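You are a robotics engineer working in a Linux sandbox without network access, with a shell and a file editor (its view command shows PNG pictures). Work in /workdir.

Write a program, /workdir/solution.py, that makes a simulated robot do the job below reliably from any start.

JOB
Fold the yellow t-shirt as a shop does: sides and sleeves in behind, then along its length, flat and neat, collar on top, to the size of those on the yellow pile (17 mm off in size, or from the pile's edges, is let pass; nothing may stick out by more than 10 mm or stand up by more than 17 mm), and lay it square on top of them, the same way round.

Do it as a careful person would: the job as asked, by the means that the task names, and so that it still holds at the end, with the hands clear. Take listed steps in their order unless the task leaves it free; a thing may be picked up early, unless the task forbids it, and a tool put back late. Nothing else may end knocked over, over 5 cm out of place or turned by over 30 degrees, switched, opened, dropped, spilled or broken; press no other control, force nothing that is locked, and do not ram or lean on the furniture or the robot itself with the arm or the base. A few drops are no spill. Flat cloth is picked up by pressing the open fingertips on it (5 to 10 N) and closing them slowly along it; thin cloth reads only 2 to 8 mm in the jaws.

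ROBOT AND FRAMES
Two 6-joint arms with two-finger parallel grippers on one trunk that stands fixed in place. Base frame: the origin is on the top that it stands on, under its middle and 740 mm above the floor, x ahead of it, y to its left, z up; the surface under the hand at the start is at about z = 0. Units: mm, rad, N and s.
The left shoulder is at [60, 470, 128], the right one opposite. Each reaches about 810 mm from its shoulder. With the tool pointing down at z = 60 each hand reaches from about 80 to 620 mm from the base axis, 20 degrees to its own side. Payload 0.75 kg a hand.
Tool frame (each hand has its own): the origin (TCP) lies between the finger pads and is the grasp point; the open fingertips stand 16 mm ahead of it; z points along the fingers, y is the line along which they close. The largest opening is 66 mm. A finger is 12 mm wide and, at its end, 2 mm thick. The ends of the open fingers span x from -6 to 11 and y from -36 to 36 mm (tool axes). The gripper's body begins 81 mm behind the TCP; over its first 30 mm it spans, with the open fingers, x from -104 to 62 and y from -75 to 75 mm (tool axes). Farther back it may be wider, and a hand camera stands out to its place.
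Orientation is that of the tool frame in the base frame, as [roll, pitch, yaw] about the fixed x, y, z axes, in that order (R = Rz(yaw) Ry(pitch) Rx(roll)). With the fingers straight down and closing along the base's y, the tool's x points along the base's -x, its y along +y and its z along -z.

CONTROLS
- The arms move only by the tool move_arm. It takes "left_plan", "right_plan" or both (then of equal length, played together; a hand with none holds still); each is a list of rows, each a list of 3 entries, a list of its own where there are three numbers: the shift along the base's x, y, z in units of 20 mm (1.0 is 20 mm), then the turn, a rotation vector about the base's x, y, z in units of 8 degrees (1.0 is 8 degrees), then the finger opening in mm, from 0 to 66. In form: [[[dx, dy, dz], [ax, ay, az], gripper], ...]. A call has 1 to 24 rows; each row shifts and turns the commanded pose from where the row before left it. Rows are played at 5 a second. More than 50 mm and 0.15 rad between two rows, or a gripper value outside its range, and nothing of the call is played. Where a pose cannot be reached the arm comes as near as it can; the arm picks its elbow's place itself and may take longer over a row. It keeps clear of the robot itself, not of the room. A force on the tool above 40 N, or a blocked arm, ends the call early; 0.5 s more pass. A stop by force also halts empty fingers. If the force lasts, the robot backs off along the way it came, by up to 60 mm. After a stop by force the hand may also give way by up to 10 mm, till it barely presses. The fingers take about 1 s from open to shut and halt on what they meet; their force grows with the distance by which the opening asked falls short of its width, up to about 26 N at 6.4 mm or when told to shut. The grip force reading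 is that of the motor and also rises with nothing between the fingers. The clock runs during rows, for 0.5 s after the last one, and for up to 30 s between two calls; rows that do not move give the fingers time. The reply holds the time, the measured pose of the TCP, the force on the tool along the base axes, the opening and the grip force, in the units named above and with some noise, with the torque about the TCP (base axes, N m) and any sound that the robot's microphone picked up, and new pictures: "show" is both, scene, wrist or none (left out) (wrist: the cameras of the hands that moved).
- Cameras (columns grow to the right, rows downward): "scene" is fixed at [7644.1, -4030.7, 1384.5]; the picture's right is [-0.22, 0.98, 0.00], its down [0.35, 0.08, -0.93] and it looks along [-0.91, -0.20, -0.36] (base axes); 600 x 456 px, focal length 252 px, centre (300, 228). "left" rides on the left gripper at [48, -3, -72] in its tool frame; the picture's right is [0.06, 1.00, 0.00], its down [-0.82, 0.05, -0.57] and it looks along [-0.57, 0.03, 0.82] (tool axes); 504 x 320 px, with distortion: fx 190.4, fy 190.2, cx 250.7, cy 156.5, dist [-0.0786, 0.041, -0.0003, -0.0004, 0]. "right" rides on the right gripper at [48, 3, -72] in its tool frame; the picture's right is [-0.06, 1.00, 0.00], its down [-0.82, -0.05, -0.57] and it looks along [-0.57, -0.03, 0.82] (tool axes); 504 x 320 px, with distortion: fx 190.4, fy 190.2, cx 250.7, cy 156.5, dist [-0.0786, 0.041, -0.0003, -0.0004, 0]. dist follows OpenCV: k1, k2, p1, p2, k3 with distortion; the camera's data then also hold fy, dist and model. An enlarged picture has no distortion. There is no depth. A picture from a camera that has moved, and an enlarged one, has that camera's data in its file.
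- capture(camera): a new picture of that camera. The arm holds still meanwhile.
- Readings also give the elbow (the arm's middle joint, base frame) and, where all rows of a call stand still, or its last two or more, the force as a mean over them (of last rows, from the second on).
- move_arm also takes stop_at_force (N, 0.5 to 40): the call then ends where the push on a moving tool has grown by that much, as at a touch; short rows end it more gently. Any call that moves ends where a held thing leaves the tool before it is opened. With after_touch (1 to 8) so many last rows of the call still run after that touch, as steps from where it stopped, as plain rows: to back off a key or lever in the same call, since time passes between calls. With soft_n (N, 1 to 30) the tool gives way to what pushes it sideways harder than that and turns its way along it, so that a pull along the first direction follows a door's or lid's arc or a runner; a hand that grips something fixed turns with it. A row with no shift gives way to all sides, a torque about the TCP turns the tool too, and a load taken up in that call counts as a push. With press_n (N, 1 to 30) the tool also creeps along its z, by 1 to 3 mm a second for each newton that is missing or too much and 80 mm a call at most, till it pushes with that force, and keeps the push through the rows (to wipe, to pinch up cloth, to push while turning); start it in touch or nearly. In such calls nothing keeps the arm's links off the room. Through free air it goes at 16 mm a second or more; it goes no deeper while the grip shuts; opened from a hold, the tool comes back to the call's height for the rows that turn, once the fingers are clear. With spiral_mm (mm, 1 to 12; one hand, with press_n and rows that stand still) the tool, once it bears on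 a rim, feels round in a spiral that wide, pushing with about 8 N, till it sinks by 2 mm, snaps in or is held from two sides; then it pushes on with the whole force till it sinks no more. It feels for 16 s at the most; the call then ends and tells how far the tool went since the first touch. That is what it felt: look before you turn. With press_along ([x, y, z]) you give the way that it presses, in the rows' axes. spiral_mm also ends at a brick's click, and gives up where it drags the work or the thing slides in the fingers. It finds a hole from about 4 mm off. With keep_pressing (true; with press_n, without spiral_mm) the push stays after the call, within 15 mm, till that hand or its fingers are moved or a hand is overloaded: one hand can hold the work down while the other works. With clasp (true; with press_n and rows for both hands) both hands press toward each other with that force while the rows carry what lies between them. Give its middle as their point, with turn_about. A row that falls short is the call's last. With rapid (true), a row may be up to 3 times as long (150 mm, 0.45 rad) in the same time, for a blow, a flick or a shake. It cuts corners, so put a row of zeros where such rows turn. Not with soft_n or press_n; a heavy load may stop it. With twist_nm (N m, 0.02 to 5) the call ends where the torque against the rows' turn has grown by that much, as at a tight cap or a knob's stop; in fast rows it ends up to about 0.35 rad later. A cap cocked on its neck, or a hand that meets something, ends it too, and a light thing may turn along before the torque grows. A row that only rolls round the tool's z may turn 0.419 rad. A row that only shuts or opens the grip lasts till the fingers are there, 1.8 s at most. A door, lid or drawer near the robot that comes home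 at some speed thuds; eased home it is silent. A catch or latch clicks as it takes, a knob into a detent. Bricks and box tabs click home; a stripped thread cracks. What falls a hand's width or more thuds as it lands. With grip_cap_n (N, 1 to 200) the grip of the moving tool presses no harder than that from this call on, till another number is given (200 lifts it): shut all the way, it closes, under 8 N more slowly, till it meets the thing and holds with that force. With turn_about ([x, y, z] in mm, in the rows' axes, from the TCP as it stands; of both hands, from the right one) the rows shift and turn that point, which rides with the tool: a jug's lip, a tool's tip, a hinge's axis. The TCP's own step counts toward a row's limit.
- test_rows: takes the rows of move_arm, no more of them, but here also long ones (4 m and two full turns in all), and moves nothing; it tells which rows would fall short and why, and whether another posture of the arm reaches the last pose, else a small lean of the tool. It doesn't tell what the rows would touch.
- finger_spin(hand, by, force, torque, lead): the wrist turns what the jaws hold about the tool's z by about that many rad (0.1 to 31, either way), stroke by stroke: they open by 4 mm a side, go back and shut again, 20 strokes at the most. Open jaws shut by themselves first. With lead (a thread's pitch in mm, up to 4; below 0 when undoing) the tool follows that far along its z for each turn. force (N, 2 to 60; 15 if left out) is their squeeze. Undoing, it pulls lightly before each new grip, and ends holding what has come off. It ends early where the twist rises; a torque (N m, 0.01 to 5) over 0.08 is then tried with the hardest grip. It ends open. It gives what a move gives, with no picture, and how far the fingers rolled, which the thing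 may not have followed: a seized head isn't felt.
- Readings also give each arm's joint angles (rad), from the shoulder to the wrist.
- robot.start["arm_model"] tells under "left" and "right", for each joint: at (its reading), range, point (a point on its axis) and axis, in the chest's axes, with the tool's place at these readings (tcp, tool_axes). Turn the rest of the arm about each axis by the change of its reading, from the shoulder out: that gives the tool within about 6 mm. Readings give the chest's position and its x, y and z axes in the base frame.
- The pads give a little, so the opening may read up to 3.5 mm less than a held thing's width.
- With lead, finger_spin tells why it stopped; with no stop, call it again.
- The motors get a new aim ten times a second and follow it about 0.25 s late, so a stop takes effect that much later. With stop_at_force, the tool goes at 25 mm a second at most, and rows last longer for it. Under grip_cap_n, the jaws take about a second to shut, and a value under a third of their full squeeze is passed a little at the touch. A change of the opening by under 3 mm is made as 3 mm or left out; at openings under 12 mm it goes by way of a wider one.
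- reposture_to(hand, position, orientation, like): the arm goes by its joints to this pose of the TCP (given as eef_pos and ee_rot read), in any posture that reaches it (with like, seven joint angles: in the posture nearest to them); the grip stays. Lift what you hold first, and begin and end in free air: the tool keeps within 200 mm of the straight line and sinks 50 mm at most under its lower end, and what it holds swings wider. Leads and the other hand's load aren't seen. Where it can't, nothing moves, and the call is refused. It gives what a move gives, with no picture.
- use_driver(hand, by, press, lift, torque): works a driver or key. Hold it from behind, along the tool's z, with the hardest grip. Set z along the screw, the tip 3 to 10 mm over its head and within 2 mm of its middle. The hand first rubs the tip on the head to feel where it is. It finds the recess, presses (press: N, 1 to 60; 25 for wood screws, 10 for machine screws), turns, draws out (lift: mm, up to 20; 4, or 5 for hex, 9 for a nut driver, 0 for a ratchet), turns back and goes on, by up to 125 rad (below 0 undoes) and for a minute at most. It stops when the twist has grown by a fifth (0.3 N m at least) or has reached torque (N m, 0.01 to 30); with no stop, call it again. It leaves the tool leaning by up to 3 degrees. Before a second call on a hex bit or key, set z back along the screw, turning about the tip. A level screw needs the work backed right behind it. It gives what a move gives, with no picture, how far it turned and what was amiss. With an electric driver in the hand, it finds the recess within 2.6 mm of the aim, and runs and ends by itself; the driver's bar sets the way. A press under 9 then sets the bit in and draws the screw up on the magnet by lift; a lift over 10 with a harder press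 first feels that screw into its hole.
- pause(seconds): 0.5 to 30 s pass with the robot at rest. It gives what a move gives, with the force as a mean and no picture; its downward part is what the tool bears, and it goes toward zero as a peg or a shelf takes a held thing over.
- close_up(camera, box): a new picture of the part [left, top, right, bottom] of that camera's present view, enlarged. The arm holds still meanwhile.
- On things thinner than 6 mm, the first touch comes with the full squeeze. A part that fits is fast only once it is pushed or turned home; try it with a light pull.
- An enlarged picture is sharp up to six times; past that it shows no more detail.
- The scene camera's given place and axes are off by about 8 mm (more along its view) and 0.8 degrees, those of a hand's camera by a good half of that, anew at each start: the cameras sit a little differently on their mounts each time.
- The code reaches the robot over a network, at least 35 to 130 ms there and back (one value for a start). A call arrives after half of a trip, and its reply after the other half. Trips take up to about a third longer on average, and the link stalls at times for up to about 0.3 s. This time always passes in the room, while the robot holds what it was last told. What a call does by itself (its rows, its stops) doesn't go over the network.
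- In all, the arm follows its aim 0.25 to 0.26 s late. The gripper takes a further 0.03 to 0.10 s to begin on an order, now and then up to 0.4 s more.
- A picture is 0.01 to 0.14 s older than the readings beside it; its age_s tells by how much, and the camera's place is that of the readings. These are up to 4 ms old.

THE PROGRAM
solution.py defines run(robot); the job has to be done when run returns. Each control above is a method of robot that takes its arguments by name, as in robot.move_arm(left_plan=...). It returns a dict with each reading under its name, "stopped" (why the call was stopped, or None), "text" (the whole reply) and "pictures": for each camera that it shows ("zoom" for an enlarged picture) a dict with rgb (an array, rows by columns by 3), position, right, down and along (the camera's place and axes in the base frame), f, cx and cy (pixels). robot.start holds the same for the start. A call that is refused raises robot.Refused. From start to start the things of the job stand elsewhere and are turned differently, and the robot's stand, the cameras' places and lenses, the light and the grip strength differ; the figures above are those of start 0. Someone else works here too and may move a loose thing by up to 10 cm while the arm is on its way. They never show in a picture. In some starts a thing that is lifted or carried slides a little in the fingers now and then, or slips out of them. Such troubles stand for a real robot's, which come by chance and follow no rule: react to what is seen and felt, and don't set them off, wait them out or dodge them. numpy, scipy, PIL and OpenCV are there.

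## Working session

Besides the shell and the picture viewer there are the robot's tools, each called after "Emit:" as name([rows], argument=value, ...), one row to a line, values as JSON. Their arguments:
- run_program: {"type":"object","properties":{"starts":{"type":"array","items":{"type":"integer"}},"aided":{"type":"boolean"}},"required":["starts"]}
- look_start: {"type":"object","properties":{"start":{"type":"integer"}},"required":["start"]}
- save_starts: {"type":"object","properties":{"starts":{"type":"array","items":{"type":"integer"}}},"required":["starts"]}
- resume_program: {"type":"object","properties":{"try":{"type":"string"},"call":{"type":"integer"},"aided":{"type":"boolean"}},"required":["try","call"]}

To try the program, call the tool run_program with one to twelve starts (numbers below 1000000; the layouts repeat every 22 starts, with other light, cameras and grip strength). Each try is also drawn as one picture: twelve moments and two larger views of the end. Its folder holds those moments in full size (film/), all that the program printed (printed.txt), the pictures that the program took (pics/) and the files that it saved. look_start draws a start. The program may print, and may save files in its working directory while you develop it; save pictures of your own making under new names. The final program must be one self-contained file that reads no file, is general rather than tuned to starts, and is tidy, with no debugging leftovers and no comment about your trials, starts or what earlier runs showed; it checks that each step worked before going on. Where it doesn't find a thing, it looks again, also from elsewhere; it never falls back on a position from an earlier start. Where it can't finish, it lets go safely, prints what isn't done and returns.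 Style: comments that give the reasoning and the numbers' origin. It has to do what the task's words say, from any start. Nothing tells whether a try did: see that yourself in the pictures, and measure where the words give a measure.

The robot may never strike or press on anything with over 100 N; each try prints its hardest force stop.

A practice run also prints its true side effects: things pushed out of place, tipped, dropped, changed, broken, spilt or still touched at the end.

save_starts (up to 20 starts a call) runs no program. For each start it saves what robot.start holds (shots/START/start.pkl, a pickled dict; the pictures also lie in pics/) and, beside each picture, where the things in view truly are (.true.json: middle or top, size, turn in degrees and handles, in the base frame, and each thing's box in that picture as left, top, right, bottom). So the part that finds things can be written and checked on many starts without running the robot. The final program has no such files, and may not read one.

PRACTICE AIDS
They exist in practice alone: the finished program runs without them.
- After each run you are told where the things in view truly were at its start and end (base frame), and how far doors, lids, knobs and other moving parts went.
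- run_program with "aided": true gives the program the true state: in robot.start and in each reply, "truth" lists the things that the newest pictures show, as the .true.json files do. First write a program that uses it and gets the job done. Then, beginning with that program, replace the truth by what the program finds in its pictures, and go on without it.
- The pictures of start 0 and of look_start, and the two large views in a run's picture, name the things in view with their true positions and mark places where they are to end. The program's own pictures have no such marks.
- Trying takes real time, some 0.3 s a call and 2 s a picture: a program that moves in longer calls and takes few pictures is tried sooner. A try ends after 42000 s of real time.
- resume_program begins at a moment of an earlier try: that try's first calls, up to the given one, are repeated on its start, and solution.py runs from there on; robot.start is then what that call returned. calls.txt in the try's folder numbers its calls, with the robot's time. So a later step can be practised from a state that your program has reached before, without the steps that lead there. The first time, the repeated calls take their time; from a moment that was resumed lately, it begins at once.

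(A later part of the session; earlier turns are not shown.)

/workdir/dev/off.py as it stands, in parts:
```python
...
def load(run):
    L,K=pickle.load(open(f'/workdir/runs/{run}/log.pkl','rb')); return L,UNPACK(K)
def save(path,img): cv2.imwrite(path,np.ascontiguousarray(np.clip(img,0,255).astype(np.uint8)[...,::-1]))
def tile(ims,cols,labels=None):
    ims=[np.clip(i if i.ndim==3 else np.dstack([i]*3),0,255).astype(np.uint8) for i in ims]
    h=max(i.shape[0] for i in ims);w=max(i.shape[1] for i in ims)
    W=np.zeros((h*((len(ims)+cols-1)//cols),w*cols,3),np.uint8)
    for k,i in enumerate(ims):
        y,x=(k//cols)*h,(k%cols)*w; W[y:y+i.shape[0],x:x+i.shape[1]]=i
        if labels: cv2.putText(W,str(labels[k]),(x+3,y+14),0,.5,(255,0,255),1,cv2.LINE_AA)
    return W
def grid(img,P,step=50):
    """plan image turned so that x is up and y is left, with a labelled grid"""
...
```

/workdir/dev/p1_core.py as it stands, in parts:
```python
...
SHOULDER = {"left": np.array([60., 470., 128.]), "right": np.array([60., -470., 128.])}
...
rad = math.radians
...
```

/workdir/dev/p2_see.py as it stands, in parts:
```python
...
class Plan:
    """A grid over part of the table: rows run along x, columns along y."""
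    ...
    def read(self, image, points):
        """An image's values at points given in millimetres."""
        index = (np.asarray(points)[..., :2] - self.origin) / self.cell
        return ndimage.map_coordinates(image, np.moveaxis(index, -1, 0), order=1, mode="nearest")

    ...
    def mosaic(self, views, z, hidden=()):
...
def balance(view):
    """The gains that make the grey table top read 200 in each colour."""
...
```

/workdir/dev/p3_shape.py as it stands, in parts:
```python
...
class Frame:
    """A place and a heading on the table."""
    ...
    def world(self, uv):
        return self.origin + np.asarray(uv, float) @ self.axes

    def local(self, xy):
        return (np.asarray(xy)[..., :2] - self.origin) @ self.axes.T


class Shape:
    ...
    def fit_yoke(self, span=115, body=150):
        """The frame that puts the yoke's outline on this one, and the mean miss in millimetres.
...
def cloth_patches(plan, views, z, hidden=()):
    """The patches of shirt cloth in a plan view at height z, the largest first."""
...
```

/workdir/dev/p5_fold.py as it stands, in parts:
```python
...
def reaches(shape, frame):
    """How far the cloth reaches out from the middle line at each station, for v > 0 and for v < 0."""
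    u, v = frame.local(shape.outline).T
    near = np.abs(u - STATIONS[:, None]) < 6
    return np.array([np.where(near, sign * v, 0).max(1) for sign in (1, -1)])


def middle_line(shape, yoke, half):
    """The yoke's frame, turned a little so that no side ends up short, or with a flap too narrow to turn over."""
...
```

View /tmp/a.png

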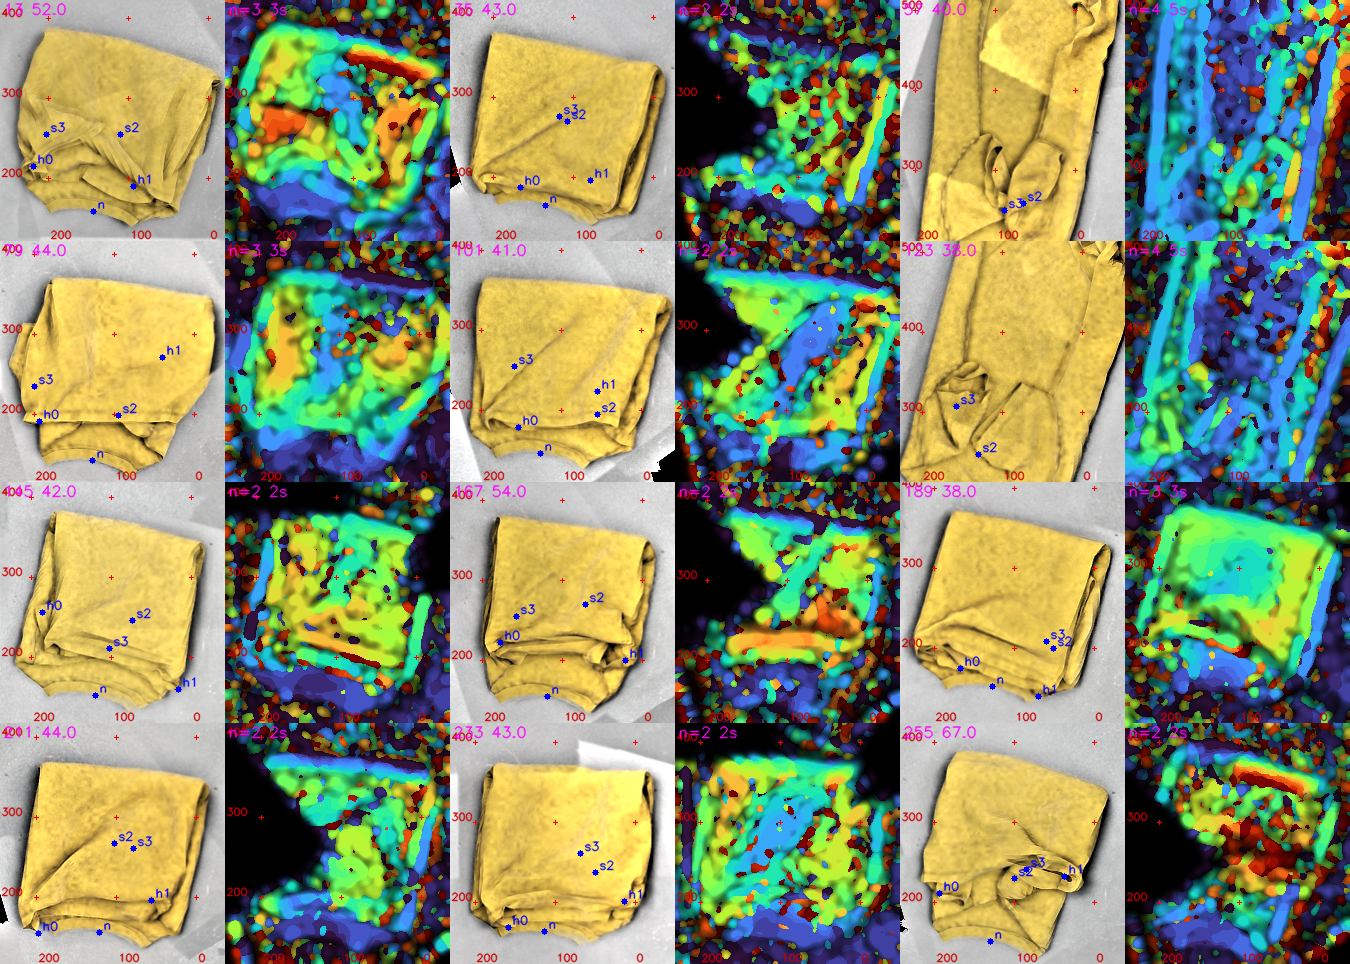

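```bash
cd /workdir/dev; cat > t19.py <<'E'
from off import *
import re
ALL=[13,35,57,79,101,123,145,167,189,211,233,255]
for n,s in enumerate(ALL):
    if n%4>1: continue
    L,K=load(f'016_start{s}'); txt=open(f'/workdir/runs/016_start{s}/log.txt').read()
    keys=['two1' if 'two1' in K else 'two0']+[f'side{k}' for k in range(5) if f'side{k}' in K]
    P=Plan((360,100),np.array([290,270]),1.5)
    pile=Frame((229,-265),rad(-208)); box=[np.array([[*pile.world((a*125,b*105)),z] for a in(-1,1) for b in(-1,1) for z in(0,66)])]
    Ss=[cloth_patches(P,K[k],6,box)[0] for k in keys]
    y,miss=Ss[0].fit_yoke(); F=middle_line(Ss[0],y,92)
    parts=txt.split('\nspare ')[1:]
    print('==',s,'inset',(14,22)[n%4],F.origin,round(math.degrees(F.angle),1),round(math.degrees(y.angle),1))
    for k,S in enumerate(Ss):
        r=(reaches(S,F)-92)[:,::3].round().astype(int)
        print('  ',r[0],r[1])
        if k<len(parts):
            for m in re.finditer(r"pinched (\{.*\})",parts[k].split('\nfinal')[0]):
                d=eval(m.group(1))
                for h,(p,w) in d.items():
                    g=re.findall(rf"turn {h} (-?1) u (\d+) out (\d+) goal (-?\d+)",parts[k])[-1]
                    print('      ',h,g,F.local(np.array(p)).round(),'w',w)
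E
python3 t19.py
```

```text
== 13 inset 14 [151.88 137.85] -11.2 -11.2
   [30 82 84 83 85 84 59 58 58 55 50 44 42] [ 41  83 103 114  85  50  54  57  58  58  57  56  54]
       right ('-1', '115', '192', '0') [ 115. -190.] w 2.0
       left ('1', '418', '118', '74') [425. 119.] w 2.2
   [32 85 86 85 86 84 60 58 58 54 49 44 31] [14 13 13 14 15 15 19 23 24 28 33 40 52]
       left ('1', '74', '162', '30') [ 76. 162.] w 0.0
       right ('-1', '404', '139', '53') [ 408. -132.] w 2.2
   [33 81 94 91 92 92 66 63 61 57 53 46 36] [ 9 12 15 13 13 15 15 14 13 12 10  4  0]
       left ('1', '91', '167', '25') [103. 169.] w 2.1
   [ 2  6  9 10 13 15 18 20 21 22 21 27 29] [10 13 16 16 14 15 15 14 13 12 10  4  0]
       left ('1', '415', '105', '78') [420. 103.] w 2.2
       right ('-1', '31', '91', '78') [ 31. -85.] w 2.1
   [ 1  7 10 12 14 17 20 21 21 21 17 18 21] [ 9 12 17 15 16 17 19 19 15 12 10  8  4]
       left ('-1', '29', '95', '78') [ 35. -90.] w 0.0
   [-1  4  9 10 13 16 19 20 20 21 18 19 22] [ 8 12 17 18 16 16 16 15 14 13 11  5  1]
== 35 inset 22 [145.65 135.2 ] -13.5 -13.5
   [ 37 100 115 122  84  70  72  73  73  73  72  72  77] [ 42  91 104 112  79  72  58  58  58  57  55  53  50]
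       left ('1', '114', '191', '1') [117. 191.] w 2.2
       right ('-1', '416', '117', '75') [ 417. -115.] w 5.0
   [12 12 13 12 12 16 20 23 25 30 37 44 71] [ 37  86 100 109  98  69  50  46  41  34  24  15   6]
       right ('-1', '118', '181', '11') [ 124. -175.] w 3.2
       left ('1', '416', '135', '57') [418. 149.] w 2.3
   [13 12 13 13 14 17 20 23 23 22 19 17 18] [13 13 12 11  9  9  9  8  9  9  6  3  0]
       left ('1', '425', '92', '78') [436.  85.] w 5.2
   [13 13 15 14 14 18 20 22 22 21 19 15 14] [13 12 12 11 10  9  9  9  9 10  7  4  2]
       left ('1', '428', '91', '78') [437.  80.] w 3.4
   [14 15 16 15 15 18 20 21 21 18 15 12  7] [10 10 10  9  8  9  9  8  9 10  7  5  4]
       left ('1', '38', '83', '78') [48. 84.] w 3.1
   [ 9 13 17 17 17 19 21 21 21 18 15 12  7] [ 9 10 12 11 10 10  9  9 10 11  7  5  4]
== 101 inset 14 [146.34 123.97] -11.1 -11.1
   [40 96 94 96 95 66 68 69 70 70 69 69 71] [23 58 63 62 56 58 59 61 61 61 61 59 56]
       left ('1', '71', '174', '18') [ 75. 172.] w 0.0
       right ('-1', '391', '135', '57') [ 392. -130.] w 2.3
   [ 41  85 112 109 104  69  70  71  73  74  74  75  76] [13 49 62 59 53 44 35 25 19 11  5  4 -5]
       left ('1', '106', '186', '6') [ 96. 189.] w 0.0
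       right ('-1', '412', '98', '78') [427. -64.] w 2.7
   [ 40  90 100 105 100  71  72  73  75  76  76  77  76] [  9  47  60  59  53  44  35  26  19   8   2  -6 -15]
       left ('1', '112', '184', '8') [116. 182.] w 1.5
   [ 1 -2  1  2  4  8 15 20 24 32 37 45 51] [ 13  43  60  58  52  44  35  26  19   8   2  -8 -17]
       right ('-1', '72', '135', '57') [  85. -139.] w 7.6
       left ('1', '430', '123', '69') [434. 136.] w 6.8
   [-3  0  4  7 11 15 20 24 26 26 26 26 21] [12 20 20 16 16 19 20 20 20 17  7  3 -9]
       left ('1', '422', '96', '78') [433.  95.] w 0.0
       right ('-1', '61', '98', '78') [ 66. -96.] w 0.0
   [-1  1  6  7 10 14 18 21 23 22 21 19 16] [ 7 12 15 16 18 21 21 22 22 17  7  3 -8]
== 123 inset 22 [164.83 132.22] -10.6 -10.6
   [32 81 88 98 93 54 60 61 60 57 55 53 56] [ 40 109 115 104  93  67  69  72  73  74  74  74  71]
       right ('-1', '79', '188', '4') [  79. -185.] w 2.6
       left ('1', '413', '126', '66') [419. 129.] w 5.2
   [32 82 88 97 94 81 49 44 36 26 21 16  9] [15 18 20 21 23 22 20 30 38 43 47 54 37]
       left ('1', '130', '171', '21') [139. 168.] w 2.2
       right ('-1', '385', '115', '77') [ 385. -125.] w 5.5
   [ 6  4  3  2  1  3  3  4  5  7  8 10 13] [15 18 20 22 24 24 22 26 26 25 24 17 10]
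       left ('1', '412', '104', '78') [423.  82.] w 2.2
       right ('-1', '37', '85', '78') [ 34. -84.] w 5.5
   [  6   4   4   4   3   4   3   3   1  -1  -4 -10 -19] [13 14 18 20 24 25 26 29 30 29 27 20 13]
       left ('-1', '32', '88', '78') [ 31. -88.] w 5.2
   [  5   3   4   3   3   3   2   2   1  -2  -5 -10 -19] [14 15 19 21 24 26 26 30 31 29 28 21 14]
       left ('-1', '32', '89', '78') [ 28. -85.] w 5.5
   [  5   3   3   3   2   2   2   1   0  -2  -5 -11 -20] [12 15 17 20 24 27 29 32 32 32 30 23 16]
== 189 inset 14 [145.97 135.97] -15.3 -15.3
   [ 25 119 116 115 113  75  77  79  80  82  83  84  88] [27 88 93 91 90 94 50 48 47 46 44 43 42]
       left ('1', '77', '198', '-6') [ 82. 198.] w 1.7
       right ('-1', '430', '114', '78') [ 431. -112.] w 2.5
   [-3 -6 -8 -9 -9 -6 -4 -3 -1  2  5 16 27] [31 86 93 91 89 92 48 47 45 44 41 38 38]
       left ('-1', '80', '168', '24') [  78. -174.] w 2.0
   [ 1 -6 -8 -9 -9 -6 -4 -2 -1  2  5 16 27] [ 8 10 15 14 13 14 15 18 21 20 19 20 20]
       left ('1', '383', '123', '69') [393. 106.] w 1.7
   [-5 -6 -8 -9 -9 -6 -3 -1  2  4  7  8 10] [ 8  8 11 12 12 14 15 18 21 20 19 20 20]
       right ('-1', '430', '106', '78') [435. -94.] w 2.5
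   [-5 -6 -8 -9 -9 -6 -2  0  2  5  7  8 10] [10 12 16 16 17 17 17 17 17 15 14 12  8]
       left ('1', '417', '104', '78') [425.  88.] w 0.0
   [-5 -6 -8 -9 -8 -5 -2  1  3  4  6  6  8] [ 9  9 11 12 12 13 14 13 11 11 11  9  6]
== 211 inset 22 [146.23 121.16] -8.5 -8.5
   [ 41 102 138 150 123 101  67  65  64  62  60  58  56] [ 48  99 109 106 102  67  69  72  73  74  73  75  71]
       left ('1', '115', '218', '-26') [118. 218.] w 2.4
       right ('-1', '396', '141', '51') [ 400. -136.] w 3.7
   [ 0  0  0  0  0  1  5  8  9 12 16 20 21] [ 37  89 106 111  82  78  23  21  13  10   4  -2 -11]
       right ('-1', '117', '179', '13') [ 114. -177.] w 2.6
       left ('1', '433', '98', '78') [442.  92.] w 5.7
   [ 2  3  4  5  5  6  8 12 12 12 11 11  9] [ 3  5  9 11 12 13 13 14 14 12  9  1 -8]
       left ('1', '438', '76', '78') [447.  70.] w 4.8
       right ('-1', '36', '76', '78') [ 37. -70.] w 4.8
   [ 3  5  6  6  5  6  8 11 11 10  9  8  6] [ 4  5 10 12 13 16 17 22 18 16 10  6 -8]
       left ('-1', '34', '81', '78') [ 38. -77.] w 4.8
   [ 0  1  2  2  3  4  7 10 11 10 10  9  8] [ 5  6  7 11 14 15 15 16 16 13 10  1 -6]
```

```bash
cd /workdir/dev; cat > t20.py <<'E'
from off import *
import re
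R=sys.argv[1]
rows=[]
for d in sorted(glob.glob(f'/workdir/runs/{R}_start*')):
    T=open(d+'/log.txt').read().split('\n')
    for i,l in enumerate(T):
        if l.startswith('pinched'):
            for m in re.finditer(r"\|([lr]) n=\d+ \[([^\]]*)\] e=\[([^\]]*)\] w=([\d.]+) Fz=(-?[\d.]+)",T[i-1]):
                h='left' if m.group(1)=='l' else 'right'; p=np.array(m.group(2).split(),float); e=np.array(m.group(3).split(),float)
                rows.append((np.linalg.norm(p[:2]-SHOULDER[h][:2]),d.split('start')[1],h[0],p[2],e[2],float(m.group(4)),float(m.group(5))))
for r in sorted(rows):
    if r[0]<400 or r[5]<1: print('%4.0f %4s %s z=%5.1f e=%4.0f w=%4.1f Fz=%5.1f'%r)
a=np.array([(r[0],r[3],r[4],r[5]) for r in rows])
for lo in range(250,720,50):
    k=(a[:,0]>lo)&(a[:,0]<=lo+50)
    if k.any(): print(lo,k.sum(),a[k,1:].mean(0).round(1),a[k,1:].std(0).round(1))
E
python3 t20.py 016
```

```text
 271  255 l z=  1.9 e=   2 w= 4.5 Fz= 14.4
 272  101 l z=  1.8 e=   2 w= 0.0 Fz=  8.1
 272  189 l z=  2.2 e=   2 w= 1.7 Fz=  7.8
 273   13 l z=  1.5 e=   2 w= 0.0 Fz= 10.5
 275   79 l z=  3.1 e=   3 w= 4.0 Fz= 14.6
 279  211 l z=  2.9 e=   3 w= 2.4 Fz=  2.1
 280  145 l z=  3.3 e=   4 w= 5.3 Fz= 19.3
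 281  101 l z=  2.0 e=   2 w= 0.0 Fz=  3.7
 285  233 l z=  2.6 e=   3 w= 3.6 Fz= 16.6
 290   57 l z=  3.3 e=   4 w= 4.6 Fz= 14.5
 293   13 l z=  3.0 e=   3 w= 2.1 Fz= 12.3
 299  167 l z=  1.6 e=   2 w= 4.1 Fz= 10.7
 301   35 l z=  2.6 e=   3 w= 2.2 Fz=  5.3
 302  101 l z=  2.5 e=   3 w= 1.5 Fz=  8.3
 305   35 l z=  2.7 e=   3 w= 3.1 Fz=  3.8
 307  145 l z=  3.7 e=   4 w= 3.9 Fz= 17.0
 337  123 l z=  2.2 e=   3 w= 2.2 Fz=  7.5
 367  211 l z=  4.8 e=   5 w= 4.8 Fz= 16.7
 369  123 l z=  5.1 e=   5 w= 5.2 Fz= 15.6
 369   13 l z=  5.1 e=   5 w= 5.6 Fz= 15.3
 369  101 l z=  5.2 e=   5 w= 4.2 Fz= 16.2
 369   79 l z=  4.8 e=   5 w= 3.6 Fz= 11.9
 369  145 l z=  5.0 e=   5 w= 5.1 Fz= 13.9
 369   57 l z=  5.4 e=   5 w= 5.2 Fz= 15.8
 370   35 l z=  5.0 e=   5 w= 4.6 Fz= 14.2
 370  255 l z=  4.9 e=   5 w= 5.2 Fz= 12.3
 371  189 l z=  5.2 e=   5 w= 5.6 Fz= 13.5
 372  167 l z=  4.7 e=   5 w= 4.1 Fz= 12.2
 373  233 l z=  5.3 e=   5 w= 5.6 Fz= 16.7
 441   13 l z=  4.6 e=   7 w= 0.0 Fz=  4.8
 505  101 r z=  0.8 e=   5 w= 0.0 Fz=  5.3
 602  255 r z=  3.0 e=   9 w= 0.0 Fz= 13.7
 627  101 l z=  6.3 e=  13 w= 0.0 Fz=  6.0
 628   57 l z=  8.5 e=  15 w= 0.0 Fz=  7.6
 632  189 l z=  6.5 e=  14 w= 0.0 Fz=  6.9
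 651  123 l z=  7.7 e=  16 w= 0.0 Fz=  2.9
 672   57 r z=  9.4 e=  18 w= 0.9 Fz=  3.6
250 12 [2.4 2.7 2.7] [0.6 0.7 1.9]
300 5 [2.7 3.2 2.6] [0.5 0.4 0.8]
350 12 [5.  5.  4.9] [0.2 0.  0.6]
400 26 [1.7 4.2 5.2] [1.2 1.3 2.1]
450 6 [3.2 6.3 4.9] [1.2 1.4 1.5]
500 6 [1.1 5.3 3.1] [1.5 1.7 1.9]
550 31 [3.6 8.6 4.2] [1.3 1.4 1.5]
600 61 [ 4.9 11.2  4.1] [2.  2.7 2.1]
650 16 [ 7.7 15.9  3.1] [1.1 1.7 1.8]
```

```bash
cd /workdir/dev; cat > t21.py <<'E'
from off import *
ims=[];lab=[]
R=sys.argv[1]
for a in sys.argv[2].split(','):
    s,c0,c1=map(int,a.split(':'))
    L,K=load(f'{R}_start{s}')
    for what,c,v in K['peek']:
        if c0<=c<=c1: ims.append(cv2.resize(v.rgb,None,fx=.75,fy=.75,interpolation=cv2.INTER_AREA)); lab.append(f'{s} {what} {c} {v.hand}')
save('/tmp/a.png',tile(ims,4,lab))
E
python3 t21.py 016 57:182:188,123:254:260,189:213:220,13:100:122,101:100:125
```

```text
(no output)
```

View /tmp/a.png

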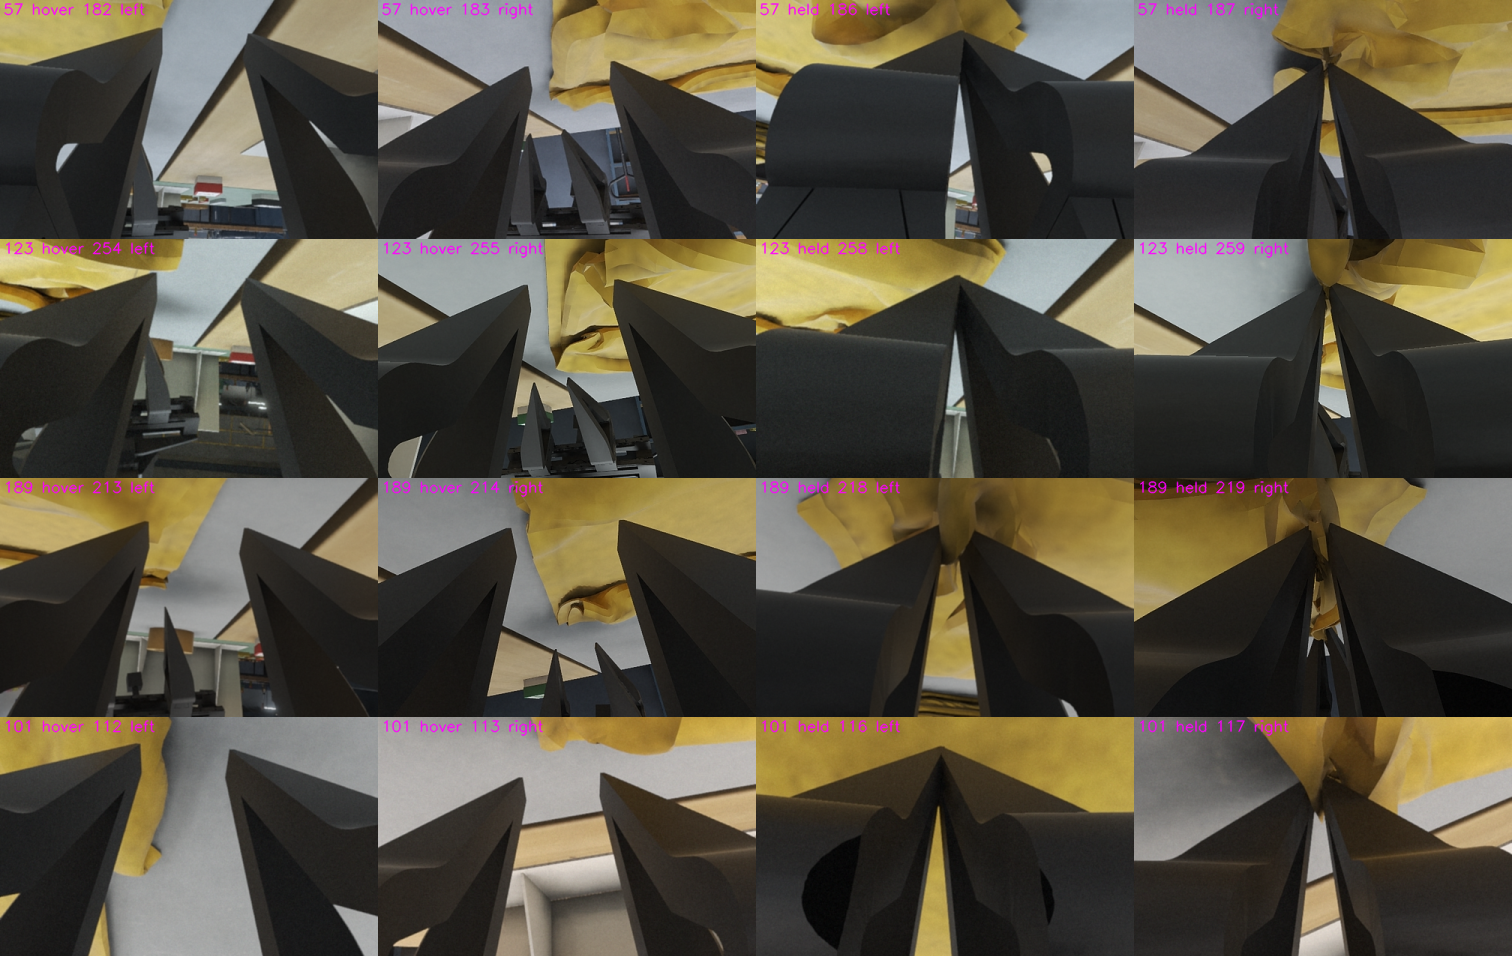

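```bash
cd /workdir/dev; cat t6.py; cat > t6.py <<'E'
from off import *
ims=[];lab=[]
S=[int(x) for x in sys.argv[1].split(',')]
for s in S:
    L,K=load(f'012_start{s}' if s<11 else f'013_start{s}')
    P=Plan((250 if s!=17 else -150,0),np.array([600,560]),3.)
    V=K['scan']+K['survey']
    for v in V: v.gain=balance(v)
    m=P.mosaic(V,0)[0]
    ims.append(grid(m,P,200)); lab.append(f'{s}')
save('/tmp/a.png',tile(ims,4,lab))
E
python3 t6.py 0,1,2,3,4,5,6,7,8,9,10,11; cp /tmp/a.png /tmp/b.png;  python3 t6.py 12,13,14,15,16,17,18,19,20,21
```

```text
from off import *
ims=[];lab=[]
for s in range(22):
    L,K=load(f'{"012" if s<11 else "013"}_start{s}')
    P=Plan((230,20),np.array([520,560]),3.6)
    m=P.mosaic(K['scan'],0)[0]
    ims.append(grid(m,P,200)); lab.append(f'{s}')
save('/tmp/a.png',tile(ims,6,lab))
```

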